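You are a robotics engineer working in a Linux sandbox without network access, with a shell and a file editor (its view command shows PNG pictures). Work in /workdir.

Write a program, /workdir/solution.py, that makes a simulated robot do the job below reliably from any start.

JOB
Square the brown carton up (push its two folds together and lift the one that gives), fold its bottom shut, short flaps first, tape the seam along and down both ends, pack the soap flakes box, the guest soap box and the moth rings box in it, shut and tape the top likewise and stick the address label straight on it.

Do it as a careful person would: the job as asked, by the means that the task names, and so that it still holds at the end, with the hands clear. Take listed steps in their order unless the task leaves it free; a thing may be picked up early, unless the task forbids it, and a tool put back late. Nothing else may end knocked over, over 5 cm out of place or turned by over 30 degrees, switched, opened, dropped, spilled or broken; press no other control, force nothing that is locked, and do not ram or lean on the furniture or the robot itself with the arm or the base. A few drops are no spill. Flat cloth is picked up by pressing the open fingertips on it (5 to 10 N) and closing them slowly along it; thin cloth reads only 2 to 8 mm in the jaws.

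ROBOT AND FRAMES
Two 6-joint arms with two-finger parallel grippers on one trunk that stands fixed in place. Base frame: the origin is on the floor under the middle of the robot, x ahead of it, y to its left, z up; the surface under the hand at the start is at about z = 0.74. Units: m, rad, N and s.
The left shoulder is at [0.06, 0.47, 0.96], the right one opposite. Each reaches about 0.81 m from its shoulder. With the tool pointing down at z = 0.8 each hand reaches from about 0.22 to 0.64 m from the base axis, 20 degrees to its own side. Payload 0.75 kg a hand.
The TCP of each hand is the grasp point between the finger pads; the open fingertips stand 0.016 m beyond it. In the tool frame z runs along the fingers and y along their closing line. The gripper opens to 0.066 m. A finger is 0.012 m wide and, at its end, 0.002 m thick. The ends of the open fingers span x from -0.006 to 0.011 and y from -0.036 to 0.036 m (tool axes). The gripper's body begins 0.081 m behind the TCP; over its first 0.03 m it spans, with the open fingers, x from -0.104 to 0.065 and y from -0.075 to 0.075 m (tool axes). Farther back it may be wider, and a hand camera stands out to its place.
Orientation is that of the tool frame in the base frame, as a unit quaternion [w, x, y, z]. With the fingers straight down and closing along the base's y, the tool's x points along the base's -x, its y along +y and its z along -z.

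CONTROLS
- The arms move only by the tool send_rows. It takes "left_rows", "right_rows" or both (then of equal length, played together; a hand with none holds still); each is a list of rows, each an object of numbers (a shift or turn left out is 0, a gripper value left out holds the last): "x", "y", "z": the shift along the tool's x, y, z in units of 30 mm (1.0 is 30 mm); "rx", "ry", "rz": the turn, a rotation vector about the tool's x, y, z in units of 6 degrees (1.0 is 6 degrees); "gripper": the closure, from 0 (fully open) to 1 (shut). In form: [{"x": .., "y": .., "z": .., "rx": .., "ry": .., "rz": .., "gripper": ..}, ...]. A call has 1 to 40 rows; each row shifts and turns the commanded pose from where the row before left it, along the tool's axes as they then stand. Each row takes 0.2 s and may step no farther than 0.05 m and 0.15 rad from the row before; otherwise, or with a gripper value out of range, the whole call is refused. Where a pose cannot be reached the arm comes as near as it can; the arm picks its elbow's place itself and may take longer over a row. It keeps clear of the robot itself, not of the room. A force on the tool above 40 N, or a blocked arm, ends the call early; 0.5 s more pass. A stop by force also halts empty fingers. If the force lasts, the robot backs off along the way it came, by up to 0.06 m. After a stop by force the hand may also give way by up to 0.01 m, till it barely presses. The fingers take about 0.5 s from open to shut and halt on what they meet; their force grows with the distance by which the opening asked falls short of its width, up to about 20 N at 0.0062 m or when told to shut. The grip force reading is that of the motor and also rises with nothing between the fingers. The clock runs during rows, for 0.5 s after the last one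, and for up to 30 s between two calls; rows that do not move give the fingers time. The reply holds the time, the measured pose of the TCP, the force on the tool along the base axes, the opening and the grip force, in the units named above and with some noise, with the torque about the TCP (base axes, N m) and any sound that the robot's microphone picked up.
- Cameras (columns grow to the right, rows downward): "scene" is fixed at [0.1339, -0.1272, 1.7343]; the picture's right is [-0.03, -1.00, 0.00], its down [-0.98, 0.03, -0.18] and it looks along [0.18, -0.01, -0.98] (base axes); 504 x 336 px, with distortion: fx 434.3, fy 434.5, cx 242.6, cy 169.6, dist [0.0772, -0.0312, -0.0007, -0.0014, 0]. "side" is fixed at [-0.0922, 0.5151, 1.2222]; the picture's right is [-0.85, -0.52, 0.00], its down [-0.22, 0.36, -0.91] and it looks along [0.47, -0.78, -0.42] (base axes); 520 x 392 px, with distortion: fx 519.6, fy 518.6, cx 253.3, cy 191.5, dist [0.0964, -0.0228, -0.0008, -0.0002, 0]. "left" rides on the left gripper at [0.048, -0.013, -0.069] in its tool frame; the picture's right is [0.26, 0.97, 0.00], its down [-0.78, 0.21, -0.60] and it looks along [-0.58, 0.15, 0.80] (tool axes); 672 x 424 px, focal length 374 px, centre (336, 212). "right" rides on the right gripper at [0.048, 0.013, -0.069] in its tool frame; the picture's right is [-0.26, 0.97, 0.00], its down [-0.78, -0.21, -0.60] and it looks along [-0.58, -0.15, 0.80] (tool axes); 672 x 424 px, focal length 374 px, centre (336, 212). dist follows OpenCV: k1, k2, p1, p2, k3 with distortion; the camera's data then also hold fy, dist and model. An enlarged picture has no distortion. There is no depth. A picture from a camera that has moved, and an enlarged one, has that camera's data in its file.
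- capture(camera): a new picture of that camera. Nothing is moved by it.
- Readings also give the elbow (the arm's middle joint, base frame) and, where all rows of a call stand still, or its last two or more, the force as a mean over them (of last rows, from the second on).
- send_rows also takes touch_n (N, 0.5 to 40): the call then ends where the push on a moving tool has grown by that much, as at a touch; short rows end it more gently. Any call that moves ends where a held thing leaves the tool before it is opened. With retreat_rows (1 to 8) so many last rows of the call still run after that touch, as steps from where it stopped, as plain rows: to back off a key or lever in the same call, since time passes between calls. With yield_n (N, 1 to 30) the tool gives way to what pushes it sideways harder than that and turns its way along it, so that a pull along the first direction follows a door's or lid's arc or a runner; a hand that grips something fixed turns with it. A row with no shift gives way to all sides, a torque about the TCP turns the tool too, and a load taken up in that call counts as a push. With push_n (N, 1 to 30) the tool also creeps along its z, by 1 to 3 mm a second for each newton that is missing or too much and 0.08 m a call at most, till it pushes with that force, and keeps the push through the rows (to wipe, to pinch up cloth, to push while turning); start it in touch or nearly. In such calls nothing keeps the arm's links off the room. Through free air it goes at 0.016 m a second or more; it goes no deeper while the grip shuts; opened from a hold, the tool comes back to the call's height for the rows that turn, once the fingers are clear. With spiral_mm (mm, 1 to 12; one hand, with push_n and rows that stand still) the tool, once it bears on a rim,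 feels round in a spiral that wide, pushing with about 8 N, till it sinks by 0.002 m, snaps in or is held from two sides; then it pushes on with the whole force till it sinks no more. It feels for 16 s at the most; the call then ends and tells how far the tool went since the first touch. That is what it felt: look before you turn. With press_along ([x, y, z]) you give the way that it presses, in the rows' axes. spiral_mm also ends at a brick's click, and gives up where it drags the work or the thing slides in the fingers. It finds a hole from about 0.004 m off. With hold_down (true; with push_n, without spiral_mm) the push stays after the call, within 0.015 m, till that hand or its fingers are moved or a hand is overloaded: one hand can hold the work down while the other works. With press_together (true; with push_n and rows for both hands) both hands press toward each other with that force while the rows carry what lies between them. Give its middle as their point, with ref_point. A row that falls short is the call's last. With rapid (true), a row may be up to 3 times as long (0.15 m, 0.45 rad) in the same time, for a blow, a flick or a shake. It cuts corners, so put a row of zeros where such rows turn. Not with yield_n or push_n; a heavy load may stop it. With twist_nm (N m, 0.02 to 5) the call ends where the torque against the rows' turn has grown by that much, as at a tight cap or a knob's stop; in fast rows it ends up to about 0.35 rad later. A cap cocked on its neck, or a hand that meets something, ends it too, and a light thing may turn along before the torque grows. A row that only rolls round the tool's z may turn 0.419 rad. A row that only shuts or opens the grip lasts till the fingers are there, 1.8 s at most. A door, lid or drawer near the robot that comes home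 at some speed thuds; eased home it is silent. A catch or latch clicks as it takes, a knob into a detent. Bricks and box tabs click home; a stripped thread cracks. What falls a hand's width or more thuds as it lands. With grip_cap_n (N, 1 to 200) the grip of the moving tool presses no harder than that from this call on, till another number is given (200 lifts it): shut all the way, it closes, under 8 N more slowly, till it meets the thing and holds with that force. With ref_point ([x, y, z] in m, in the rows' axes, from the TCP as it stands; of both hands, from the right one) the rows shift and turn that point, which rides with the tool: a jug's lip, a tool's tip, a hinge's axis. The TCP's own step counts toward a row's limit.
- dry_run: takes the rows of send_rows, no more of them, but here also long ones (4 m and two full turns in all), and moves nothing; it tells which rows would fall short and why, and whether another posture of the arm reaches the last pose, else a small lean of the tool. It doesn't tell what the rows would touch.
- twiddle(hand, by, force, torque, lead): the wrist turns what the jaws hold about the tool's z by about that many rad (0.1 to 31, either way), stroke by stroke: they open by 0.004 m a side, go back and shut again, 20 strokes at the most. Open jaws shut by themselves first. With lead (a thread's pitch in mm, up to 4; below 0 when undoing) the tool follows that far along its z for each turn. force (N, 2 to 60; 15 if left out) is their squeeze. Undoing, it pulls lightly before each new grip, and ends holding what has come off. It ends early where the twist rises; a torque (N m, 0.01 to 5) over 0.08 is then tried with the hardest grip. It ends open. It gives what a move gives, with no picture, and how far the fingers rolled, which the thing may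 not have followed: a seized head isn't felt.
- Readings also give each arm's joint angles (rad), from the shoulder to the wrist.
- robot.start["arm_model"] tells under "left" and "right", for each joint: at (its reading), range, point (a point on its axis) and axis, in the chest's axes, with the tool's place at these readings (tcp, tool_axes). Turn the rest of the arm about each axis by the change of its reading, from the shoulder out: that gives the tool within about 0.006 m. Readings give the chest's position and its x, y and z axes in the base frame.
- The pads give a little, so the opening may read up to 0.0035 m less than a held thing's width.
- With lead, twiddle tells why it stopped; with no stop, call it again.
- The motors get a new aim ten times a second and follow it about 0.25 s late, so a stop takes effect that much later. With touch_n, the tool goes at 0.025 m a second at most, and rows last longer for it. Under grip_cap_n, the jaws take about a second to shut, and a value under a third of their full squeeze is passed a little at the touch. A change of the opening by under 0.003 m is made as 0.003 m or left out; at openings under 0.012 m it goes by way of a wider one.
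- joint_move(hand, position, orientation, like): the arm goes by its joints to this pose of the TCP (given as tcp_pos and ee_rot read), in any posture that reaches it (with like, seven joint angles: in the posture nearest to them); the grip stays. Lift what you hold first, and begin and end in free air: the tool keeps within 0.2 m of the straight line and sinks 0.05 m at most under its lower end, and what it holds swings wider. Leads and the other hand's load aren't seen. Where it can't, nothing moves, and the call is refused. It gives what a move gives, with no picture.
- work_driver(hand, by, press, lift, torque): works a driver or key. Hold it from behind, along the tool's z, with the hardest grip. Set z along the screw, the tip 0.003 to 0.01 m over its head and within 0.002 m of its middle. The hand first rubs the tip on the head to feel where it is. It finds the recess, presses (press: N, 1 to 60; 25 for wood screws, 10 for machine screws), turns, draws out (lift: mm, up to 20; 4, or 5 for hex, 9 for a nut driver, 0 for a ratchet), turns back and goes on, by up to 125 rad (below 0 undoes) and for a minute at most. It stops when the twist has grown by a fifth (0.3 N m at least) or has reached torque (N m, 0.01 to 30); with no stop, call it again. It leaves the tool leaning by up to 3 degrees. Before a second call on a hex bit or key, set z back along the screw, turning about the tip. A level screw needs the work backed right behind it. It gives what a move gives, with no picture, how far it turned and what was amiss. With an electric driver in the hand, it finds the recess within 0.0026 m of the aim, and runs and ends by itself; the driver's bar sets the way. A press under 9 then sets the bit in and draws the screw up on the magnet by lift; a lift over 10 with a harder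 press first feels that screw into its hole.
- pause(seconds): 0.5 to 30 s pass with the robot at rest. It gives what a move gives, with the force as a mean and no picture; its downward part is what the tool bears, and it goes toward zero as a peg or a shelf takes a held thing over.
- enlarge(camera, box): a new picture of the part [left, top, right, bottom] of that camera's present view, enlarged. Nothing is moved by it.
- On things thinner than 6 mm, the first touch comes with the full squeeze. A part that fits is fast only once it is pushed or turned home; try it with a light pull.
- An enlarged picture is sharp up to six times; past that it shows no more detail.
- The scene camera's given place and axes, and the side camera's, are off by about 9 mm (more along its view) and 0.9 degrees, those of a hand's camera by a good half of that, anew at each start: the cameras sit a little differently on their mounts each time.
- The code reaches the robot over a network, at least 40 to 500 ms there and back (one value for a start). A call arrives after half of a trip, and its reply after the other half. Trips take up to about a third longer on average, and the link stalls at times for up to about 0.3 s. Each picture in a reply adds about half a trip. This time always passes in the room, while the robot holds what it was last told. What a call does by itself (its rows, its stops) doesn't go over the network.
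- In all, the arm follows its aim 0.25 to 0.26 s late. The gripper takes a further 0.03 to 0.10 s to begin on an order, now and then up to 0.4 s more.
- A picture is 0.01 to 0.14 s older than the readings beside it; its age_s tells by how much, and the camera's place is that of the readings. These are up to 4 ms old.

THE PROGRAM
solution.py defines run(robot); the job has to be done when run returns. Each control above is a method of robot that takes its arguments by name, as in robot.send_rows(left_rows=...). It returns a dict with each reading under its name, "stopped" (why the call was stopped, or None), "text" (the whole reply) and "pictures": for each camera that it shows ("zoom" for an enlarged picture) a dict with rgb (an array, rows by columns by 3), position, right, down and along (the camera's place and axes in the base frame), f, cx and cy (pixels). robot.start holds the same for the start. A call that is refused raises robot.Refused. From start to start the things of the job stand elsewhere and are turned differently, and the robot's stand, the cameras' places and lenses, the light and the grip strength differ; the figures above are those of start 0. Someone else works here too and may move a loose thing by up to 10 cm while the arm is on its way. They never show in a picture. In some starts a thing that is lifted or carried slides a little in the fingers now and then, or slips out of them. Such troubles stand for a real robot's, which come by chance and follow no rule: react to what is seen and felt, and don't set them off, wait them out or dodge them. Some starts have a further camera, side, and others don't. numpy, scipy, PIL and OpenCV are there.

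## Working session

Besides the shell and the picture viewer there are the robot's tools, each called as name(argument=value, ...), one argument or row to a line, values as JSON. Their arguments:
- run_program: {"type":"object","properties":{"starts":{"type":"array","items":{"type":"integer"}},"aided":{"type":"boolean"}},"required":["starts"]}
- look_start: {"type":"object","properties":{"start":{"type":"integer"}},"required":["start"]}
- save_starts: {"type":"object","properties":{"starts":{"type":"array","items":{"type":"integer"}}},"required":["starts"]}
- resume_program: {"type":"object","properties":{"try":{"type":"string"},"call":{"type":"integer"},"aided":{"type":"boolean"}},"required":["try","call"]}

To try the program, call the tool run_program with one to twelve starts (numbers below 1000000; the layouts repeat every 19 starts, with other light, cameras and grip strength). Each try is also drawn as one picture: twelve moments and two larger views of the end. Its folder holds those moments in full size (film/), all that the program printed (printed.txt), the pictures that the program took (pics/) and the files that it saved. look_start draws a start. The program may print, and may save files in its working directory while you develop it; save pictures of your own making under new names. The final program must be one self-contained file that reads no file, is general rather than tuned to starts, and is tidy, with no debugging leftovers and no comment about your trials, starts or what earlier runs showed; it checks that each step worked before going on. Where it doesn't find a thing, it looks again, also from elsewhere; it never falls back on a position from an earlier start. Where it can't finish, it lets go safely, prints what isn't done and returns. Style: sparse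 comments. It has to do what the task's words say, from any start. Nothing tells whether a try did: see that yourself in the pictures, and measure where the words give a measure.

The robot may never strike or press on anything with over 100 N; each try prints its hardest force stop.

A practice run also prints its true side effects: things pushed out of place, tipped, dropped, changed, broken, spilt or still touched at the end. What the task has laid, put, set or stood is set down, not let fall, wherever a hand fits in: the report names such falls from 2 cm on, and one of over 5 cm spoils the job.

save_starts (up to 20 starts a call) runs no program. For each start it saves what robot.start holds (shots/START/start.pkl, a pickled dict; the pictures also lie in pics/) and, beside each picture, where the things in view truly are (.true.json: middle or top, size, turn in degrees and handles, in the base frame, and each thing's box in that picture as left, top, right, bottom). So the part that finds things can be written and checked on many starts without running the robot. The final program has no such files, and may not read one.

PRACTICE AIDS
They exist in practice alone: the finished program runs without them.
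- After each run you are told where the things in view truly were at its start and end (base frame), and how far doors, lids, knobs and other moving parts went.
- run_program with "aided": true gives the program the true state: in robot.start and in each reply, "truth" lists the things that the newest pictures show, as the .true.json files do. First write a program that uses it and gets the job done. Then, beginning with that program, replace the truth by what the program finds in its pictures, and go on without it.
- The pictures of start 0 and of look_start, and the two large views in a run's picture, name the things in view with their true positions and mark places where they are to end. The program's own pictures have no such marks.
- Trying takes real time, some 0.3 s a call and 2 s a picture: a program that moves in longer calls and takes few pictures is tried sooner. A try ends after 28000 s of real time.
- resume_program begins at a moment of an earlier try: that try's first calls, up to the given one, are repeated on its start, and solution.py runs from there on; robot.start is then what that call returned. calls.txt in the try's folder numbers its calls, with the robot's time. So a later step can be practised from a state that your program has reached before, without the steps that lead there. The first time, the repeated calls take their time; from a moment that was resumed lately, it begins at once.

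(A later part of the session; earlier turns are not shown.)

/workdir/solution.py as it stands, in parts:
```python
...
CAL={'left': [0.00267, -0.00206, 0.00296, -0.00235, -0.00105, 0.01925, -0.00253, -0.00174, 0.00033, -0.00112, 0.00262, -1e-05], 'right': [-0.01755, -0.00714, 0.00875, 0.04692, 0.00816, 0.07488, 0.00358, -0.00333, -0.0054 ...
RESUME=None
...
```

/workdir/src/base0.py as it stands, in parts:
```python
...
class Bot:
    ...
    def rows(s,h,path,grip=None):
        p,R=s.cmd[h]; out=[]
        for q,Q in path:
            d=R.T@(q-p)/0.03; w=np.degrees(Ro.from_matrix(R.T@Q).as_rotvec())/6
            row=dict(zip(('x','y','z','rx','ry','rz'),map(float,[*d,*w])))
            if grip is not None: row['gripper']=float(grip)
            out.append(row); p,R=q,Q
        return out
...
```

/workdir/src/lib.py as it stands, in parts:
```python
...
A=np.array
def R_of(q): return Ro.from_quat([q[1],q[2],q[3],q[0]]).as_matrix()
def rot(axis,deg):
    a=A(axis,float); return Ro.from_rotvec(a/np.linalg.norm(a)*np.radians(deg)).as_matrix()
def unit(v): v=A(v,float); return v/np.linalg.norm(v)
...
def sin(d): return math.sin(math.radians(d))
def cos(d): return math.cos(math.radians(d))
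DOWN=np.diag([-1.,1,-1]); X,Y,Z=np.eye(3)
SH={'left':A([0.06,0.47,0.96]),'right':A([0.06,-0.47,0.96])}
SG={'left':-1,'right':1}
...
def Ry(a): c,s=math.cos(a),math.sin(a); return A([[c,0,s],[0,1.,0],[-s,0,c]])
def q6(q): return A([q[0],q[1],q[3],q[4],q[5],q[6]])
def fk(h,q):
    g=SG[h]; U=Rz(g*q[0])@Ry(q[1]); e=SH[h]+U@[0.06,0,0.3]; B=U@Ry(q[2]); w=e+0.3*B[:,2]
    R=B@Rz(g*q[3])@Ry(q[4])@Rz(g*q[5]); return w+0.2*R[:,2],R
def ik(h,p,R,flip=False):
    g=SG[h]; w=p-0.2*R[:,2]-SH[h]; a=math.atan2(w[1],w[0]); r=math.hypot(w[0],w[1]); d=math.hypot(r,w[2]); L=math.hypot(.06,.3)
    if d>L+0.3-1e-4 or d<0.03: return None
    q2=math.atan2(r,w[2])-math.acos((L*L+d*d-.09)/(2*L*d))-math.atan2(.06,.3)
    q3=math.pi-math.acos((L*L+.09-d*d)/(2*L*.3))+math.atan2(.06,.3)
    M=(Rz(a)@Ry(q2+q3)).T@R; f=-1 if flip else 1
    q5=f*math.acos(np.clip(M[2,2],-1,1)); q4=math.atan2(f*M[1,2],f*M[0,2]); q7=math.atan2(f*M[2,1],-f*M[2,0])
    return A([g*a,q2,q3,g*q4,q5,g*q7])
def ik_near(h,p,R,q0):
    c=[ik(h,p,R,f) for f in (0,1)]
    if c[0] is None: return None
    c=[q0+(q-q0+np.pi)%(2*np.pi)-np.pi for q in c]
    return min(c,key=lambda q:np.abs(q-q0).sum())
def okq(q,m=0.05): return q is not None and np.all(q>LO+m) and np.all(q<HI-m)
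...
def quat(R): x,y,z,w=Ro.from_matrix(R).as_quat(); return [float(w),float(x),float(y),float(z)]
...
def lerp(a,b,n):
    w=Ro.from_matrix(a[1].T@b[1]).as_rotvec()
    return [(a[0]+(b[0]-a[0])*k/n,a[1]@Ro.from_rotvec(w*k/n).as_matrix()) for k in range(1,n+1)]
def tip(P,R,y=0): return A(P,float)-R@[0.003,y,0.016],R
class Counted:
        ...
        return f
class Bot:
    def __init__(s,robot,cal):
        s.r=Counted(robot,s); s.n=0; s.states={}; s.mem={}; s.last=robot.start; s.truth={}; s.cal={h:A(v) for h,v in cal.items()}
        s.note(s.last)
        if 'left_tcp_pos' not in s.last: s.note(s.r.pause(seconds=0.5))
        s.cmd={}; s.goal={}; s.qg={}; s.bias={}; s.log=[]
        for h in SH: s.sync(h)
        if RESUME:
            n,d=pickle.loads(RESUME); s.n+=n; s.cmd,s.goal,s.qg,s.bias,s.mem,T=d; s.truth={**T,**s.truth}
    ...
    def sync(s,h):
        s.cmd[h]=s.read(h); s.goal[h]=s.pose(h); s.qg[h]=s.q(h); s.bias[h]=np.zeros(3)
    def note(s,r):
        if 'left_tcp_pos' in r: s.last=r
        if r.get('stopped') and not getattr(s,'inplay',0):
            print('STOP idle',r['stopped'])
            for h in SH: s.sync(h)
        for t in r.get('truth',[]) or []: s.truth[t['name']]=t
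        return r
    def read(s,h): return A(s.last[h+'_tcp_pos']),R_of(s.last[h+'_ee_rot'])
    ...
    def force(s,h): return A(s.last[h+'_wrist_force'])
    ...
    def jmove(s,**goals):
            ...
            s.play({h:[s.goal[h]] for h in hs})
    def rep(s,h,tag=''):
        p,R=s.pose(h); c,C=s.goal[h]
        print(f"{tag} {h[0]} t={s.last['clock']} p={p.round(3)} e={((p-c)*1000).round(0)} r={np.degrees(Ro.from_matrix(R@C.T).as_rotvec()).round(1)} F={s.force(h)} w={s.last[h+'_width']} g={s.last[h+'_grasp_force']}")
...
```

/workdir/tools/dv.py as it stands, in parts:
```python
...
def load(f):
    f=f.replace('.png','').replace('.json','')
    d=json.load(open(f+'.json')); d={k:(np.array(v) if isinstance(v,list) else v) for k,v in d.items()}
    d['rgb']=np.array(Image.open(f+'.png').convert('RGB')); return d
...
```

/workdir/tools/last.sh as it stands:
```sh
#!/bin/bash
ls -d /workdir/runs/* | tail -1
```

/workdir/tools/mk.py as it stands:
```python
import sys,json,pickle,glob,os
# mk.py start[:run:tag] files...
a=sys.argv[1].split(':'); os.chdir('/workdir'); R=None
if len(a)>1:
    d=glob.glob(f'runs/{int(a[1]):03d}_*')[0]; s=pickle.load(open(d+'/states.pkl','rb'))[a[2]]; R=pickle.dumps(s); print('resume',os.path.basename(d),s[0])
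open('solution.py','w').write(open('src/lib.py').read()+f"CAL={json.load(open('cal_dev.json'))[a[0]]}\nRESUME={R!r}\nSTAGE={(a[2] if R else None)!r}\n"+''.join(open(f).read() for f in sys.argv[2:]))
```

```bash
cd /workdir && cat > src/e4.py <<'EOF'
def run(robot):
    b=Bot(robot,CAL); b.cal={h:np.zeros(12) for h in SH}
    for h in SH: b.sync(h)
    rng=np.random.default_rng(1); log=[]
    def rec(tag):
        log.append({h:dict(tag=tag,t=b.last['clock'],qc=b.qg[h].copy(),q=b.q(h),F=b.force(h),M=A(b.last[h+'_moment'])) for h in SH})
    for h in SH:
        p=A([0.35,-0.3*SG[h],1.0]); r=b.note(b.r.joint_move(hand=h,position=list(map(float,p)),orientation=quat(DOWN))); print(r['text'][:200])
        b.cmd[h]=b.goal[h]=(p,DOWN); b.qg[h]=ik(h,p,DOWN)
    rec('jm')
    for k in range(3): b.note(b.r.pause(seconds=1.0)); rec('p')
    for k in range(20):
        g={}
        for h in SH:
            s=-SG[h]
            while 1:
                p=A([rng.uniform(0.25,0.45),s*rng.uniform(0.12,0.55),rng.uniform(0.93,1.1)]); R=rot(rng.normal(size=3),rng.uniform(0,35))@DOWN
                q=ik(h,p,R)
                if okq(q,0.2) and q[4]>0.4: break
            g[h]=q
        b.jmove(**g); rec('big')
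        if k%4==0:
            for j in range(3): b.note(b.r.pause(seconds=0.5+j)); rec('p')
        for a in (0.06,0.015):
            d={h:rng.choice([-1,1],6)*a for h in SH}
            b.jmove(**{h:b.qg[h]+d[h] for h in SH}); rec(str(a))
    pickle.dump(log,open('fric.pkl','wb'))
EOF
python3 tools/mk.py 6 src/e4.py
```

```text
(no output)
```

run_program(
  starts=[6,15,3],
  aided=true,
)

```text
start 6: the program ran to its end; ended at 126 s after 80 calls; force stops 0; side effects: none; picture: runs/026_start6/film.png
truly, at the start (base frame, m): brown carton middle [0.375, -0.055, 0.742], turned -94.0 degrees; soap flakes box middle [0.381, 0.119, 0.77], turned -148.0 degrees; brown carton inside top [0.333, -0.052, 0.818], turned -94.0 degrees; guest soap box middle [0.365, 0.24, 0.76], turned 172.0 degrees; moth rings box middle [0.243, 0.165, 0.771], turned -102.0 degrees; address label middle [0.513, 0.165, 0.815], turned -86.0 degrees; brown carton left wall middle [0.377, -0.025, 0.748], turned to 2.0 degrees (shut 90.0, open 0.0); brown carton left bottom flap middle [0.295, -0.02, 0.748], turned to 0.0 degrees (shut 90.0, open 0.0); brown carton front bottom flap middle [0.289, -0.05, 0.742], turned to 0.0 degrees (shut 90.0, open 0.0); brown carton back wall middle [0.366, -0.205, 0.751], turned to 178.0 degrees (shut 90.0, open 0.0); brown carton left top flap middle [0.46, -0.031, 0.748], turned to 0.0 degrees (shut 90.0, open 0.0); brown carton back bottom flap middle [0.279, -0.199, 0.751], turned to 0.0 degrees (shut 90.0, open 0.0); brown carton front top flap middle [0.462, -0.061, 0.742], turned to 0.0 degrees (shut 90.0, open 0.0); brown carton right wall middle [0.364, -0.235, 0.744], turned to 2.0 degrees (shut 90.0, open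 0.0); brown carton back top flap middle [0.452, -0.211, 0.751], turned to 0.0 degrees (shut 90.0, open 0.0); brown carton right bottom flap middle [0.281, -0.229, 0.744], turned to -0.0 degrees (shut 90.0, open 0.0)
truly, at the end (base frame, m): brown carton middle [0.375, -0.055, 0.742], turned -94.0 degrees; soap flakes box middle [0.381, 0.119, 0.77], turned -148.0 degrees; brown carton inside top [0.333, -0.052, 0.818], turned -94.0 degrees; guest soap box middle [0.365, 0.24, 0.76], turned 172.0 degrees; moth rings box middle [0.243, 0.165, 0.771], turned -102.0 degrees; address label middle [0.513, 0.165, 0.815], turned -86.0 degrees; label feeder middle [0.538, 0.167, 0.777], turned -86.0 degrees; brown carton right wall middle [0.364, -0.235, 0.744], turned to 2.0 degrees (shut 90.0, open 0.0); brown carton back wall middle [0.366, -0.205, 0.751], turned to 178.0 degrees (shut 90.0, open 0.0); brown carton right bottom flap middle [0.281, -0.229, 0.744], turned to -0.0 degrees (shut 90.0, open 0.0); red tape gun middle [0.376, -0.464, 0.769], turned 2.0 degrees; brown carton back bottom flap middle [0.279, -0.199, 0.751], turned to 0.0 degrees (shut 90.0, open 0.0); brown carton back top flap middle [0.452, -0.211, 0.751], turned to 0.0 degrees (shut 90.0, open 0.0); brown carton left wall middle [0.377, -0.025, 0.748], turned to 2.0 degrees (shut 90.0, open 0.0); brown carton left top flap middle [0.46, -0.031, 0.748], turned to 0.0 degrees (shut 90.0, open 0.0); brown carton left bottom flap middle [0.295, -0.02, 0.748], turned to 0.0 degrees (shut 90.0, open 0.0)
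truly, parts that move: brown carton left wall turns from 90 (shut) to 0 (open) degrees: 2 at the start, 2 to 2 on the way, 2 at the end; brown carton left bottom flap turns from 90 (shut) to 0 (open) degrees: 0 at the start, 0 to 0 on the way, 0 at the end; brown carton front bottom flap turns from 90 (shut) to 0 (open) degrees: 0 at the start, 0 to 0 on the way, 0 at the end; brown carton back wall turns from 90 (shut) to 0 (open) degrees: 178 at the start, 178 to 178 on the way, 178 at the end; brown carton left top flap turns from 90 (shut) to 0 (open) degrees: 0 at the start, 0 to 0 on the way, 0 at the end; brown carton back bottom flap turns from 90 (shut) to 0 (open) degrees: 0 at the start, 0 to 0 on the way, 0 at the end; brown carton front top flap turns from 90 (shut) to 0 (open) degrees: 0 at the start, 0 to 0 on the way, 0 at the end; brown carton right wall turns from 90 (shut) to 0 (open) degrees: 2 at the start, 2 to 2 on the way, 2 at the end
clock: 1.4
left_tcp_pos: [0.3505, 0.2985, 0.9909]
left_ee_rot: [-0.014, -0.001, 1.0, 0.009]
left_wrist_force: [6.8, -4.7, 1.8]
left_moment: [0.08, 0.17, 0.04]
left_width: 0.066
left_grasp_force: 0.0
l
clock: 3.0
left_tcp_pos: [0.3503, 0.2994, 0.9903]
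left_ee_rot: [-0.014, -0.001, 1.0, 0.009]
left_wrist_force: [5.6, -3.9, 0.4]
left_moment: [0.13, 0.15, 0.01]
left_width: 0.066
left_grasp_force: 0.0
l

start 15: the program ran to its end; ended at 132 s after 80 calls; force stops 0; side effects: none; picture: runs/026_start15/film.png
truly, at the start (base frame, m): brown carton middle [0.433, -0.082, 0.742], turned -91.0 degrees; soap flakes box middle [0.406, 0.098, 0.77], turned -177.0 degrees; brown carton inside top [0.391, -0.082, 0.818], turned -91.0 degrees; guest soap box middle [0.454, 0.224, 0.76], turned -83.0 degrees; moth rings box middle [0.334, 0.135, 0.771], turned -84.0 degrees; address label middle [0.548, 0.181, 0.815], turned -94.0 degrees; brown carton left bottom flap middle [0.351, -0.051, 0.748], turned to 0.0 degrees (shut 90.0, open 0.0); brown carton front bottom flap middle [0.346, -0.081, 0.742], turned to 0.0 degrees (shut 90.0, open 0.0); brown carton back bottom flap middle [0.345, -0.231, 0.751], turned to 0.0 degrees (shut 90.0, open 0.0); brown carton left wall middle [0.433, -0.052, 0.748], turned to 2.0 degrees (shut 90.0, open 0.0); brown carton back wall middle [0.431, -0.232, 0.751], turned to 178.0 degrees (shut 90.0, open 0.0); brown carton right bottom flap middle [0.349, -0.261, 0.744], turned to -0.0 degrees (shut 90.0, open 0.0); brown carton right wall middle [0.431, -0.262, 0.744], turned to 2.0 degrees (shut 90.0, open 0.0); brown carton left top flap middle [0.516, -0.053, 0.748], turned to 0.0 degrees (shut 90.0, open 0.0); brown carton front top flap middle [0.519, -0.083, 0.742], turned to 0.0 degrees (shut 90.0, open 0.0); brown carton back top flap middle [0.518, -0.233, 0.751], turned to 0.0 degrees (shut 90.0, open 0.0)
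truly, at the end (base frame, m): brown carton middle [0.433, -0.082, 0.742], turned -91.0 degrees; soap flakes box middle [0.406, 0.098, 0.77], turned -177.0 degrees; brown carton inside top [0.391, -0.082, 0.818], turned -91.0 degrees; guest soap box middle [0.454, 0.224, 0.76], turned -83.0 degrees; moth rings box middle [0.334, 0.135, 0.771], turned -84.0 degrees; address label middle [0.548, 0.181, 0.815], turned -94.0 degrees; label feeder middle [0.574, 0.179, 0.777], turned -94.0 degrees; brown carton back bottom flap middle [0.345, -0.231, 0.751], turned to 0.0 degrees (shut 90.0, open 0.0); brown carton right bottom flap middle [0.349, -0.261, 0.744], turned to -0.0 degrees (shut 90.0, open 0.0); brown carton back wall middle [0.431, -0.232, 0.751], turned to 178.0 degrees (shut 90.0, open 0.0); brown carton right wall middle [0.431, -0.262, 0.744], turned to 2.0 degrees (shut 90.0, open 0.0); brown carton right top flap middle [0.514, -0.263, 0.744], turned to -0.0 degrees (shut 90.0, open 0.0); brown carton back top flap middle [0.518, -0.233, 0.751], turned to 0.0 degrees (shut 90.0, open 0.0); brown carton front bottom flap middle [0.346, -0.081, 0.742], turned to 0.0 degrees (shut 90.0, open 0.0); red tape gun middle [0.48, -0.522, 0.769], turned -15.0 degrees; brown carton left bottom flap middle [0.351, -0.051, 0.748], turned to 0.0 degrees (shut 90.0, open 0.0)
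truly, parts that move: brown carton left bottom flap turns from 90 (shut) to 0 (open) degrees: 0 at the start, 0 to 0 on the way, 0 at the end; brown carton front bottom flap turns from 90 (shut) to 0 (open) degrees: 0 at the start, 0 to 0 on the way, 0 at the end; brown carton back bottom flap turns from 90 (shut) to 0 (open) degrees: 0 at the start, 0 to 0 on the way, 0 at the end; brown carton left wall turns from 90 (shut) to 0 (open) degrees: 2 at the start, 2 to 2 on the way, 2 at the end; brown carton back wall turns from 90 (shut) to 0 (open) degrees: 178 at the start, 178 to 178 on the way, 178 at the end; brown carton right bottom flap turns from 90 (shut) to 0 (open) degrees: -0 at the start, -0 to -0 on the way, -0 at the end; brown carton right wall turns from 90 (shut) to 0 (open) degrees: 2 at the start, 2 to 2 on the way, 2 at the end; brown carton left top flap turns from 90 (shut) to 0 (open) degrees: 0 at the start, 0 to 0 on the way, 0 at the end
clock: 1.3
left_tcp_pos: [0.3499, 0.2984, 0.9895]
left_ee_rot: [-0.016, -0.001, 1.0, 0.01]
left_wrist_force: [5.8, -4.6, 1.1]
left_moment: [0.08, 0.15, 0.08]
left_width: 0.066
left_grasp_force: 0.0
le
clock: 2.9
left_tcp_pos: [0.3499, 0.2991, 0.989]
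left_ee_rot: [-0.016, -0.001, 1.0, 0.01]
left_wrist_force: [6.8, -4.0, 0.6]
left_moment: [0.13, 0.11, 0.01]
left_width: 0.066
left_grasp_force: 0.1
lef

start 3: the program ran to its end; ended at 122 s after 80 calls; force stops 0; side effects: none; picture: runs/026_start3/film.png
truly, at the start (base frame, m): soap flakes box middle [0.317, 0.153, 0.77], turned -96.0 degrees; brown carton inside top [0.272, -0.063, 0.818], turned -81.0 degrees; guest soap box middle [0.281, 0.281, 0.76], turned 80.0 degrees; moth rings box middle [0.222, 0.181, 0.771], turned -79.0 degrees; address label middle [0.473, 0.24, 0.815], turned -116.0 degrees; brown carton left wall middle [0.309, -0.027, 0.748], turned to 2.0 degrees (shut 90.0, open 0.0); brown carton left top flap middle [0.39, -0.014, 0.748], turned to 0.0 degrees (shut 90.0, open 0.0); brown carton front top flap middle [0.399, -0.044, 0.742], turned to 0.0 degrees (shut 90.0, open 0.0); brown carton left bottom flap middle [0.227, -0.04, 0.748], turned to 0.0 degrees (shut 90.0, open 0.0); brown carton front bottom flap middle [0.228, -0.07, 0.742], turned to 0.0 degrees (shut 90.0, open 0.0); brown carton back wall middle [0.336, -0.205, 0.751], turned to 178.0 degrees (shut 90.0, open 0.0); brown carton back top flap middle [0.422, -0.192, 0.751], turned to 0.0 degrees (shut 90.0, open 0.0); brown carton right wall middle [0.341, -0.235, 0.744], turned to 2.0 degrees (shut 90.0, open 0.0); brown carton back bottom flap middle [0.251, -0.218, 0.751], turned to 0.0 degrees (shut 90.0, open 0.0); brown carton right top flap middle [0.422, -0.222, 0.744], turned to -0.0 degrees (shut 90.0, open 0.0); label feeder middle [0.496, 0.229, 0.777], turned -116.0 degrees
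truly, at the end (base frame, m): soap flakes box middle [0.317, 0.153, 0.77], turned -96.0 degrees; brown carton inside top [0.272, -0.063, 0.818], turned -81.0 degrees; guest soap box middle [0.281, 0.281, 0.76], turned 80.0 degrees; moth rings box middle [0.222, 0.181, 0.771], turned -79.0 degrees; address label middle [0.473, 0.24, 0.815], turned -116.0 degrees; label feeder middle [0.496, 0.229, 0.777], turned -116.0 degrees; brown carton right wall middle [0.341, -0.235, 0.744], turned to 2.0 degrees (shut 90.0, open 0.0); brown carton back wall middle [0.336, -0.205, 0.751], turned to 178.0 degrees (shut 90.0, open 0.0); brown carton right bottom flap middle [0.26, -0.247, 0.744], turned to -0.0 degrees (shut 90.0, open 0.0); brown carton back bottom flap middle [0.251, -0.218, 0.751], turned to 0.0 degrees (shut 90.0, open 0.0); brown carton right top flap middle [0.422, -0.222, 0.744], turned to -0.0 degrees (shut 90.0, open 0.0); brown carton back top flap middle [0.422, -0.192, 0.751], turned to 0.0 degrees (shut 90.0, open 0.0); red tape gun middle [0.434, -0.437, 0.769], turned -20.0 degrees; brown carton left top flap middle [0.39, -0.014, 0.748], turned to 0.0 degrees (shut 90.0, open 0.0); brown carton front bottom flap middle [0.228, -0.07, 0.742], turned to 0.0 degrees (shut 90.0, open 0.0); carton leaflet middle [0.617, -0.089, 0.873], turned -90.0 degrees
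truly, parts that move: brown carton left wall turns from 90 (shut) to 0 (open) degrees: 2 at the start, 2 to 2 on the way, 2 at the end; brown carton left top flap turns from 90 (shut) to 0 (open) degrees: 0 at the start, 0 to 0 on the way, 0 at the end; brown carton front top flap turns from 90 (shut) to 0 (open) degrees: 0 at the start, 0 to 0 on the way, 0 at the end; brown carton left bottom flap turns from 90 (shut) to 0 (open) degrees: 0 at the start, 0 to 0 on the way, 0 at the end; brown carton front bottom flap turns from 90 (shut) to 0 (open) degrees: 0 at the start, 0 to 0 on the way, 0 at the end; brown carton back wall turns from 90 (shut) to 0 (open) degrees: 178 at the start, 178 to 178 on the way, 178 at the end; brown carton back top flap turns from 90 (shut) to 0 (open) degrees: 0 at the start, 0 to 0 on the way, 0 at the end; brown carton right wall turns from 90 (shut) to 0 (open) degrees: 2 at the start, 2 to 2 on the way, 2 at the end
clock: 1.1
left_tcp_pos: [0.3514, 0.3007, 0.9898]
left_ee_rot: [-0.015, 0.001, 1.0, 0.006]
left_wrist_force: [6.1, -3.8, 1.1]
left_moment: [0.11, 0.18, -0.02]
left_width: 0.066
left_grasp_force: 0.0
l
clock: 2.8
left_tcp_pos: [0.3508, 0.3004, 0.9893]
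left_ee_rot: [-0.015, 0.001, 1.0, 0.006]
left_wrist_force: [5.8, -3.0, 1.5]
left_moment: [0.05, 0.19, 0.01]
left_width: 0.066
left_grasp_force: 0.1
le
```

```bash
cd /workdir && cat > tools/fric.py <<'EOF'
import pickle,sys,numpy as np
exec(open('src/lib.py').read())
for run in ('026_start6','026_start15','026_start3'):
    L=pickle.load(open(f'runs/{run}/fric.pkl','rb'))
    for h in SH:
        e=A([l[h]['qc']-l[h]['q'] for l in L])*1000; tags=[l[h]['tag'] for l in L]
        qc=A([l[h]['qc'] for l in L]); dq=np.diff(qc,axis=0,prepend=qc[:1])
        if run=='026_start6' and h=='left':
            for i,l in enumerate(L[:26]): print(tags[i],round(l[h]['t'],1),(dq[i]*1000).round(0),e[i].round(1))
        m=A([t in('big','0.06') for t in tags])
        print(run,h)
        out=[]
        for i in range(6):
            mm=m&(np.abs(dq[:,i])>0.05)
            Am=np.c_[np.sign(dq[mm,i]),np.ones(mm.sum())]; k=np.linalg.lstsq(Am,e[mm,i],rcond=None)[0]
            out.append(f'd={k[0]:.1f} o={k[1]:.1f} r={np.std(e[mm,i]-Am@k):.1f}')
        print('   ',' | '.join(out))
EOF
python3 tools/fric.py
```

```text
jm 3.0 [0. 0. 0. 0. 0. 0.] [ -1.8 -30.2   1.6   1.3  -4.6  -4.1]
p 4.6 [0. 0. 0. 0. 0. 0.] [ -1.6 -29.4   0.3   1.3  -4.1  -5.9]
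p 6.2 [0. 0. 0. 0. 0. 0.] [ -1.5 -29.   -0.2   1.3  -4.   -5.8]
p 7.8 [0. 0. 0. 0. 0. 0.] [ -1.4 -28.6  -0.7   1.3  -4.   -5.7]
big 10.1 [-918.  167.   34.  285.  199. -840.] [-9.3  3.7 -1.5  5.5  9.4 -9.9]
p 11.2 [0. 0. 0. 0. 0. 0.] [-3.6  4.  -3.4  3.4  8.  -5.9]
p 13.4 [0. 0. 0. 0. 0. 0.] [-2.7  3.4 -4.6  2.3  7.3 -6.6]
p 16.5 [0. 0. 0. 0. 0. 0.] [-2.7  2.5 -6.   3.   7.6 -6.3]
0.06 17.6 [-60. -60. -60. -60.  60. -60.] [ -2.9 -35.  -13.4  -2.5   7.6  -9. ]
0.015 18.4 [-15.  15. -15. -15. -15. -15.] [ -1.4 -17.4 -10.2  -1.   -6.3   0.3]
big 21.2 [1044.  298. -324.  -62.   94.  733.] [ 6.2 -7.5 -3.6 -2.  -2.8  7.6]
0.06 22.4 [ 60.  60. -60.  60.  60. -60.] [-0.1 -5.1 -8.7  8.3  3.5 -5.5]
0.015 23.3 [ 15.  15. -15. -15.  15.  15.] [  2.5  -5.3 -13.2  -1.3   8.5   3.1]
big 26.9 [-131.  -85.  106.   98. -425.  144.] [ -1.5 -47.3  10.6   8.1 -13.4   3.6]
0.06 28.0 [60. 60. 60. 60. 60. 60.] [ 3.9 -6.8  8.3  8.   5.7  2.1]
0.015 28.8 [ 15. -15.  15.  15.  15. -15.] [  4.3 -24.5   6.2   7.    9.   -2.8]
big 30.8 [-417. -335.  211. -375. -164. -329.] [ -4.2 -37.7   3.6  -2.5  -4.9  -6.1]
0.06 31.9 [ 60. -60.  60. -60.  60. -60.] [  4.3 -34.8  -0.2  -3.1   9.6  -4.2]
0.015 32.8 [-15.  15.  15.  15. -15. -15.] [ -1.  -18.9   4.9   0.8  -3.8  -0.6]
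big 35.4 [ 167. -199.  235.   96.  -61.  290.] [  6.3 -31.5   5.9   3.2  -8.5  11.4]
p 36.7 [0. 0. 0. 0. 0. 0.] [  2.9 -29.6   2.1   3.   -6.5   8.2]
p 38.9 [0. 0. 0. 0. 0. 0.] [  2.9 -28.7   0.8   3.   -6.    8.1]
p 42.0 [0. 0. 0. 0. 0. 0.] [  1.6 -27.5  -0.5   2.9  -5.9   6.9]
0.06 43.0 [ 60. -60. -60.  60. -60.  60.] [ -1.4 -29.6 -17.1   7.7  -7.9   1. ]
0.015 43.8 [ 15. -15. -15. -15. -15. -15.] [ -1.1 -27.2 -20.5  -1.    1.4  -6.9]
big 45.9 [ -616.   -11.  -163.  -202.   213. -1082.] [ -1.9 -17.9 -18.5  -5.2  -0.8  -1.4]
026_start6 left
    d=4.2 o=-1.0 r=3.4 | d=16.4 o=-15.7 r=5.3 | d=9.7 o=-6.9 r=5.1 | d=5.3 o=0.2 r=2.8 | d=6.3 o=0.1 r=4.4 | d=5.4 o=-0.5 r=4.2
026_start6 right
    d=3.3 o=-0.3 r=2.5 | d=14.8 o=-15.1 r=5.8 | d=9.7 o=-4.6 r=3.7 | d=4.4 o=0.0 r=2.8 | d=5.3 o=-1.9 r=3.5 | d=5.0 o=0.0 r=3.6
026_start15 left
    d=3.7 o=-0.5 r=3.5 | d=16.9 o=-15.6 r=4.6 | d=8.7 o=-8.7 r=4.6 | d=4.8 o=0.2 r=2.2 | d=5.7 o=2.4 r=3.2 | d=4.9 o=0.1 r=4.1
026_start15 right
    d=3.2 o=-1.0 r=3.2 | d=17.3 o=-16.6 r=5.9 | d=8.0 o=-4.6 r=4.1 | d=4.4 o=0.2 r=2.6 | d=5.6 o=-1.3 r=3.3 | d=5.5 o=-0.8 r=4.2
026_start3 left
    d=4.0 o=-0.9 r=3.4 | d=16.1 o=-15.9 r=5.2 | d=9.7 o=-7.1 r=5.2 | d=4.8 o=0.3 r=2.4 | d=6.4 o=1.2 r=4.0 | d=4.3 o=-0.9 r=4.5
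026_start3 right
    d=4.7 o=-0.8 r=2.6 | d=15.6 o=-15.2 r=4.8 | d=8.8 o=-5.4 r=4.5 | d=4.3 o=0.0 r=3.0 | d=6.5 o=-0.4 r=3.9 | d=3.6 o=-0.5 r=3.5
```

```bash
cd /workdir && cat > tools/fric.py <<'EOF'
import pickle,sys,numpy as np
exec(open('src/lib.py').read())
D=[]
for run in ('026_start6','026_start15','026_start3'):
    L=pickle.load(open(f'runs/{run}/fric.pkl','rb'))
    for h in SH:
        for i,l in enumerate(L):
            if l[h]['tag'] in('big','0.06'):
                q=l[h]['qc']; p,R=fk(h,q); w=p-0.2*R[:,2]-SH[h]; u=unit([w[0],w[1],0]); e=Ry(q[1])@[0.06,0,0.3]
                D.append((l[h]['tag'],(q-l[h]['q'])*1000,q-L[i-1][h]['qc'],e[0],w@u-e[0],R[:,2]@u))
for tag in('big','0.06'):
  for i in (1,2,4):
    d=[x for x in D if abs(x[2][i])>0.05 and x[0]==tag]
    s=A([np.sign(x[2][i]) for x in d]); y=A([x[1][i] for x in d]); G=A([x[3:] for x in d])
    for Am,n in((np.c_[s,s*0+1],'s,1'),(np.c_[s,s*0+1,G],'s,1,G'),(np.c_[s,s*0+1,G,G*s[:,None]],'s,1,G,sG')):
        k=np.linalg.lstsq(Am,y,rcond=None)[0]; print(tag,i,n,k.round(1),np.std(y-Am@k).round(1))
EOF
python3 tools/fric.py
```

```text
big 1 s,1 [ 15.4 -14.8] 5.1
big 1 s,1,G [ 18.4  -8.1 -60.6 -10.8   1.6] 3.6
big 1 s,1,G,sG [-19.6   6.6 -61.1 -65.8  -3.1  30.3 124.8   6.4] 3.1
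big 2 s,1 [10.1 -6.3] 5.0
big 2 s,1,G [ 10.3 -12.1  -9.5  20.3  -7.9] 4.8
big 2 s,1,G,sG [-51.3  21.1  -4.3 -91.5  -1.9   6.2 209.5   8. ] 4.5
big 4 s,1 [ 6.4 -0.1] 4.3
big 4 s,1,G [ 5.8 -0.8 14.5 -0.3 -0.7] 4.2
big 4 s,1,G,sG [ 8.   2.1 14.7 -9.5 -1.3 -2.3 -7.2  1.2] 4.2
0.06 1 s,1 [ 16.9 -16.5] 5.4
0.06 1 s,1,G [ 17.4  -5.3 -52.5 -28.8  -0.7] 3.8
0.06 1 s,1,G,sG [  0.    3.  -60.3 -56.2   1.2  27.4  54.9  -0.9] 3.2
0.06 2 s,1 [ 8.1 -6.1] 4.5
0.06 2 s,1,G [  8.   -3.5   1.2 -10.   -3.8] 4.4
0.06 2 s,1,G,sG [  6.5   1.7   4.9 -27.5  -1.2   6.7   5.1   6.4] 4.3
0.06 4 s,1 [5.5 0.1] 3.8
0.06 4 s,1,G [ 5.  -4.5  0.  14.6 -6.4] 3.6
0.06 4 s,1,G,sG [-3.1 -5.2  1.8 17.  -5.4 -0.  28.3  1.1] 3.6
```

```bash
cd /workdir && cp src/lib.py src/lib_old.py && python3 - <<'EOF'
s=open('src/lib.py').read()
a=s.index('class Bot:'); b=s.index('    def rep(s,h')
new='''DEAD=A([3.4,15.,7.5,4.,5.,4.])*1e-3
def sag(q): return A([0,-0.012-0.057*(0.06*math.cos(q[1])+0.3*math.sin(q[1])),-0.006,0,0,0])
def jac(h,q):
    p,R=fk(h,q); J=np.zeros((6,6))
    for i in range(6):
        d=q.copy(); d[i]+=1e-5; p2,R2=fk(h,d); J[:3,i]=(p2-p)/1e-5; J[3:,i]=Ro.from_matrix(R2@R.T).as_rotvec()/1e-5
    return J
def gap(a,b): return max(np.linalg.norm(a[0]-b[0])/0.048,Ro.from_matrix(a[1].T@b[1]).magnitude()/0.145)
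class Bot:
    KEEP=('cmd','goal','qg','bias','fr','mem','lost')
    def __init__(s,robot,cal):
        s.r=Counted(robot,s); s.n=0; s.states={}; s.mem={}; s.last=robot.start; s.truth={}; s.cal={h:A(v) for h,v in cal.items()}
        s.note(s.last)
        if 'left_tcp_pos' not in s.last: s.note(s.r.pause(seconds=0.5))
        s.cmd={}; s.goal={}; s.qg={}; s.bias={}; s.fr={}; s.lost={}; s.log=[]
        for h in SH: s.sync(h)
        if RESUME:
            n,d,T=pickle.loads(RESUME); s.n+=n; s.__dict__.update(d); s.truth={**T,**s.truth}
        else:
            for h in SH: s.anchor(h)
        global BOT; BOT=s
    def mark(s,tag):
        s.note(s.r.pause(seconds=0.5)); s.states[tag]=pickle.loads(pickle.dumps((s.n,{k:getattr(s,k) for k in s.KEEP},s.truth))); print('MARK',tag,s.n)
        pickle.dump(s.states,open('states.pkl','wb'))
    def sync(s,h):
        s.cmd[h]=s.read(h); s.goal[h]=s.pose(h); s.qg[h]=s.q(h); s.bias[h]=np.zeros(6); s.fr[h]=np.zeros(6); s.lost[h]=True
    def anchor(s,h):
        q=s.q(h); p,R=fk(h,q-s.cal[h][:6]+sag(q))
        s.note(s.r.joint_move(hand=h,position=list(map(float,p)),orientation=quat(R),like=list(s.last[h+'_joint angles'])))
        s.sync(h); s.cmd[h]=(p,R); s.lost[h]=False
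    def note(s,r):
        if 'left_tcp_pos' in r: s.last=r
        if r.get('stopped') and not getattr(s,'inplay',0):
            print('STOP idle',r['stopped'])
            for h in SH: s.sync(h)
        for t in r.get('truth',[]) or []: s.truth[t['name']]=t
        return r
    def read(s,h): return A(s.last[h+'_tcp_pos']),R_of(s.last[h+'_ee_rot'])
    def q(s,h):
        q0=q6(s.last[h+'_joint angles']); q=ik_near(h,*s.read(h),q0)
        return (q if q is not None and np.abs(q-q0).max()<0.03 else q0)+s.cal[h][:6]
    def pose(s,h): return fk(h,s.q(h))
    def force(s,h): return A(s.last[h+'_wrist_force'])
    def aim(s,h,P,Q):
        q=ik_near(h,P,Q,s.qg[h])
        if not okq(q,0): raise RuntimeError(f'unreachable {h} {P} {q}')
        s.fr[h]=np.clip(s.fr[h]+(q-s.qg[h])/0.003,-1,1); s.qg[h]=q; s.goal[h]=(P,Q)
        return fk(h,q-s.cal[h][:6]+sag(q)+DEAD*s.fr[h]+s.bias[h])
    def play(s,paths,grips={},**kw):
        n=max(len(p) for p in paths.values()); rows={h:[] for h in paths}
        for i in range(n):
            aims={h:s.aim(h,*p[min(i,len(p)-1)]) for h,p in paths.items()}
            k=max(1,math.ceil(max(gap(s.cmd[h],aims[h]) for h in paths)))
            for h in paths:
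                for p,R in lerp(s.cmd[h],aims[h],k):
                    p0,R0=s.cmd[h]
                    row=dict(zip(('x','y','z','rx','ry','rz'),map(float,[*R0.T@(p-p0)/0.03,*np.degrees(Ro.from_matrix(R0.T@R).as_rotvec())/6])))
                    if h in grips: row['gripper']=float(grips[h])
                    rows[h].append(row); s.cmd[h]=(p,R)
        for i in range(0,len(rows[h]),40):
            s.inplay=1; r=s.note(s.r.send_rows(**{h+'_rows':v[i:i+40] for h,v in rows.items()},**kw)); s.inplay=0
            extra=[l for l in r['text'].split('\\n') if not l.startswith(('left_','right_','chest','clock','left joints','right joints','stops so far','stopped in'))]
            if extra: print('TEXT',[l[:200] for l in extra])
            if 'hand out of reach' in r['text']: r['stopped']=r['stopped'] or 'short'
            if r['stopped']:
                print('STOP',r['stopped'][:90])
                for h in paths: s.sync(h)
                break
        return r
    def move(s,step=0.04,turn=0.12,grips={},kw={},**goals):
        n=1
        for h,(p,R) in goals.items():
            p0,R0=s.goal[h]
            n=max(n,math.ceil(np.linalg.norm(p-p0)/step),math.ceil(Ro.from_matrix(R0.T@R).magnitude()/turn))
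        return s.play({h:ease(s.goal[h],lerp(s.goal[h],(A(p,float),R),n)) for h,(p,R) in goals.items()},grips,**kw)
    def by(s,h,d,**kw): return s.move(**{h:(s.goal[h][0]+d,s.goal[h][1])},**kw)
    def grip(s,h,g,**kw): return s.play({h:[s.goal[h]]},{h:g},**kw)
    def jmove(s,**goals):
        qs={}
        for h,g in goals.items():
            if len(g)==6: q=A(g)
            else:
                q=ik(h,*g)
                if not okq(q,0): raise RuntimeError(f'unreachable {h} {g[0]} {q}')
            if s.lost[h]: s.anchor(h)
            qs[h]=q; s.bias[h]=np.zeros(6)
        n=1
        while True:
            paths={h:[fk(h,s.qg[h]+(q-s.qg[h])*k/n) for k in range(n+1)] for h,q in qs.items()}
            if all(gap(a,b)<0.85 for p in paths.values() for a,b in zip(p,p[1:])): break
            n+=1
        return s.play({h:ease(p[0],p[1:]) for h,p in paths.items()})
    def settle(s,*hs,n=3,tol=0.0012):
        for k in range(n):
            off=[h for h in hs if np.linalg.norm(s.goal[h][0]-s.pose(h)[0])>tol]
            if not off: break
            for h in off:
                e=s.qg[h]-s.q(h); e[np.abs(e)<0.001]=0; back=e*s.fr[h]<0
                s.bias[h]=s.bias[h]+e*np.where(back,0.5,0.9); s.fr[h]=np.where(back,np.sign(e)*0.8,s.fr[h])
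            s.play({h:[s.goal[h]] for h in off})
'''
s=s[:a]+new+s[b:]
s=s.replace("def tip(P","def ease(start,path):\n    t=lerp(([start]+path)[-2],path[-1],8); return path[:-1]+[t[4],t[6],t[7]]\ndef tip(P")
open('src/lib.py','w').write(s)
EOF
cat > src/e4.py <<'EOF'
def run(robot):
    b=Bot(robot,CAL); rng=np.random.default_rng(1)
    err=lambda: [np.linalg.norm(b.goal[h][0]-b.pose(h)[0])*1000 for h in SH]
    E=[]
    for k in range(12):
        g={}
        for h in SH:
            s=-SG[h]
            while 1:
                p=A([rng.uniform(0.25,0.42),s*rng.uniform(0.14,0.45),rng.uniform(0.97,1.1)]); R=rot(rng.normal(size=3),rng.uniform(0,35))@DOWN
                q=ik(h,p,R)
                if okq(q,0.2) and q[4]>0.4: break
            g[h]=q
        b.jmove(**g); e=[err()]
        b.move(**{h:(b.goal[h][0]-0.04*Z,b.goal[h][1]) for h in SH},step=0.015); e.append(err())
        for j in range(4): b.settle('left','right',n=1,tol=0.0008); e.append(err())
        d=unit(rng.normal(size=3))*0.02
        b.move(**{h:(b.goal[h][0]+d,b.goal[h][1]) for h in SH},step=0.01); e.append(err())
        E+=list(A(e).T)
    print('mean',np.mean(E,0).round(1),'max',np.max(E,0).round(1))
EOF
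python3 tools/mk.py 6 src/e4.py; cat tools/pr.sh tools/show.sh
```

```text
#!/bin/bash
cd /workdir; grep -v TEXT ${2:-$(tools/last.sh)}/printed.txt | sed -E 's/\| in [^|]*\|/|/; s/r=\[[^]]*\]//; s/ w=0.0 g=.*//' | cut -c1-${1:-190}
#!/bin/bash
# show.sh cols scale [pattern] [rundir]
cd /workdir; R=${4:-$(tools/last.sh)}; python3 tools/mont.py view/a.png $1 $2 $(ls $R/pics/*.png | grep -v /000_ | grep -E "${3:-.}")
```

run_program(
  starts=[6],
  aided=true,
)

```text
start 6: the program ran to its end; ended at 107 s after 80 calls; force stops 0; side effects: none; picture: runs/027_start6/film.png
truly, at the start (base frame, m): brown carton middle [0.375, -0.055, 0.742], turned -94.0 degrees; soap flakes box middle [0.381, 0.119, 0.77], turned -148.0 degrees; brown carton inside top [0.333, -0.052, 0.818], turned -94.0 degrees; guest soap box middle [0.365, 0.24, 0.76], turned 172.0 degrees; moth rings box middle [0.243, 0.165, 0.771], turned -102.0 degrees; address label middle [0.513, 0.165, 0.815], turned -86.0 degrees; brown carton left wall middle [0.377, -0.025, 0.748], turned to 2.0 degrees (shut 90.0, open 0.0); brown carton left bottom flap middle [0.295, -0.02, 0.748], turned to 0.0 degrees (shut 90.0, open 0.0); brown carton front bottom flap middle [0.289, -0.05, 0.742], turned to 0.0 degrees (shut 90.0, open 0.0); brown carton back wall middle [0.366, -0.205, 0.751], turned to 178.0 degrees (shut 90.0, open 0.0); brown carton left top flap middle [0.46, -0.031, 0.748], turned to 0.0 degrees (shut 90.0, open 0.0); brown carton back bottom flap middle [0.279, -0.199, 0.751], turned to 0.0 degrees (shut 90.0, open 0.0); brown carton front top flap middle [0.462, -0.061, 0.742], turned to 0.0 degrees (shut 90.0, open 0.0); brown carton right wall middle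 [0.364, -0.235, 0.744], turned to 2.0 degrees (shut 90.0, open 0.0); brown carton back top flap middle [0.452, -0.211, 0.751], turned to 0.0 degrees (shut 90.0, open 0.0); brown carton right bottom flap middle [0.281, -0.229, 0.744], turned to -0.0 degrees (shut 90.0, open 0.0)
truly, at the end (base frame, m): brown carton middle [0.375, -0.055, 0.742], turned -94.0 degrees; soap flakes box middle [0.381, 0.119, 0.77], turned -148.0 degrees; brown carton inside top [0.333, -0.052, 0.818], turned -94.0 degrees; guest soap box middle [0.365, 0.24, 0.76], turned 172.0 degrees; moth rings box middle [0.243, 0.165, 0.771], turned -102.0 degrees; address label middle [0.513, 0.165, 0.815], turned -86.0 degrees; brown carton right bottom flap middle [0.281, -0.229, 0.744], turned to -0.0 degrees (shut 90.0, open 0.0); brown carton back bottom flap middle [0.279, -0.199, 0.751], turned to 0.0 degrees (shut 90.0, open 0.0); brown carton right wall middle [0.364, -0.235, 0.744], turned to 2.0 degrees (shut 90.0, open 0.0); brown carton back wall middle [0.366, -0.205, 0.751], turned to 178.0 degrees (shut 90.0, open 0.0); brown carton back top flap middle [0.452, -0.211, 0.751], turned to 0.0 degrees (shut 90.0, open 0.0); red tape gun middle [0.376, -0.464, 0.769], turned 2.0 degrees; brown carton front bottom flap middle [0.289, -0.05, 0.742], turned to 0.0 degrees (shut 90.0, open 0.0); brown carton left bottom flap middle [0.295, -0.02, 0.748], turned to 0.0 degrees (shut 90.0, open 0.0); brown carton left wall middle [0.377, -0.025, 0.748], turned to 2.0 degrees (shut 90.0, open 0.0); brown carton front top flap middle [0.462, -0.061, 0.742], turned to 0.0 degrees (shut 90.0, open 0.0)
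truly, parts that move: brown carton left wall turns from 90 (shut) to 0 (open) degrees: 2 at the start, 2 to 2 on the way, 2 at the end; brown carton left bottom flap turns from 90 (shut) to 0 (open) degrees: 0 at the start, 0 to 0 on the way, 0 at the end; brown carton front bottom flap turns from 90 (shut) to 0 (open) degrees: 0 at the start, 0 to 0 on the way, 0 at the end; brown carton back wall turns from 90 (shut) to 0 (open) degrees: 178 at the start, 178 to 178 on the way, 178 at the end; brown carton left top flap turns from 90 (shut) to 0 (open) degrees: 0 at the start, 0 to 0 on the way, 0 at the end; brown carton back bottom flap turns from 90 (shut) to 0 (open) degrees: 0 at the start, 0 to 0 on the way, 0 at the end; brown carton front top flap turns from 90 (shut) to 0 (open) degrees: 0 at the start, 0 to 0 on the way, 0 at the end; brown carton right wall turns from 90 (shut) to 0 (open) degrees: 2 at the start, 2 to 2 on the way, 2 at the end
mean [1.1 1.3 1.5 1.2 0.9 1.  2.2] max [2.1 2.5 2.7 2.6 2.  2.4 3.7]
```

```bash
cd /workdir; ls runs/012_start6/pics runs/011_start6/pics | head -60; ls src; cat src/e2.py 2>/dev/null | head -40
```

```text
runs/011_start6/pics:
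000_left.json
000_left.png
000_right.json
000_right.png
000_scene.json
000_scene.png
000_side.json
000_side.png
012_side.json
012_side.png
013_zoom.json
013_zoom.png
016_zoom.json
016_zoom.png
018_zoom.json
018_zoom.png
020_zoom.json
020_zoom.png
022_zoom.json
022_zoom.png
024_right.json
024_right.png
028_zoom.json
028_zoom.png
031_zoom.json
031_zoom.png
033_zoom.json
033_zoom.png
035_zoom.json
035_zoom.png
037_zoom.json
037_zoom.png
040_zoom.json
040_zoom.png
041_scene.json
041_scene.png
042_zoom.json
042_zoom.png
044_zoom.json
044_zoom.png
046_zoom.json
046_zoom.png
049_zoom.json
049_zoom.png
051_zoom.json
051_zoom.png
053_zoom.json
053_zoom.png
055_zoom.json
055_zoom.png
058_zoom.json
058_zoom.png
059_zoom.json
059_zoom.png

runs/012_start6/pics:
000_left.json
000_left.png
000_right.json
base0.py
box.py
e1.py
e2.py
e3.py
e4.py
gun.py
lib.py
lib_old.py
def run(robot):
    b=Bot(robot,CAL)
    O,Q=cframe(b)
    if STAGE is None:
        take_gun(b,A([0.376,-0.464,0.769]),2)
        RL=frame(-Z*cos(20)-Y*sin(20),Y)
        b.jmove(left=tip(O+Q@[-0.08,-0.08,0.08],RL)); b.move(left=tip(O+Q@[-0.08,-0.08,0.002],RL),grips={'left':1},step=0.02); b.rep('left')
        b.move(right=gun_at(b,O+Q@[0.06,0,0.07],35)); b.settle('right'); b.rep('right'); gun(b,'tilted')
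        b.mark('ready')
    def at(x,z,phi): return gun_at(b,O+Q@[x,0,0.0125+0.0125+z],phi)
    b.move(right=at(0.06,0,35),step=0.01); b.rep('right'); gun(b,'touch')
    b.move(right=at(0.06,-0.008,35),step=0.01); b.rep('right'); gun(b,'press')
    for x in (0.08,0.13,0.2):
        b.move(right=at(x,-0.008,35),step=0.01); b.rep('right'); gun(b,'drag')
    b.zat('scene',O+Q@[0.13,0,0],0.12)
    b.mark('dragged')
    for phi in (15,-5,-25):
        b.move(right=at(0.2,-0.002,phi),step=0.02,turn=0.06); b.rep('right'); gun(b,f'phi{phi}')
    for z in (0.015,0.04,0.07):
        b.move(right=at(0.2+z,z,-25),step=0.01); b.rep('right'); gun(b,f'lift{z}')
    b.zat('scene',O+Q@[0.13,0,0],0.12); st(b)
```

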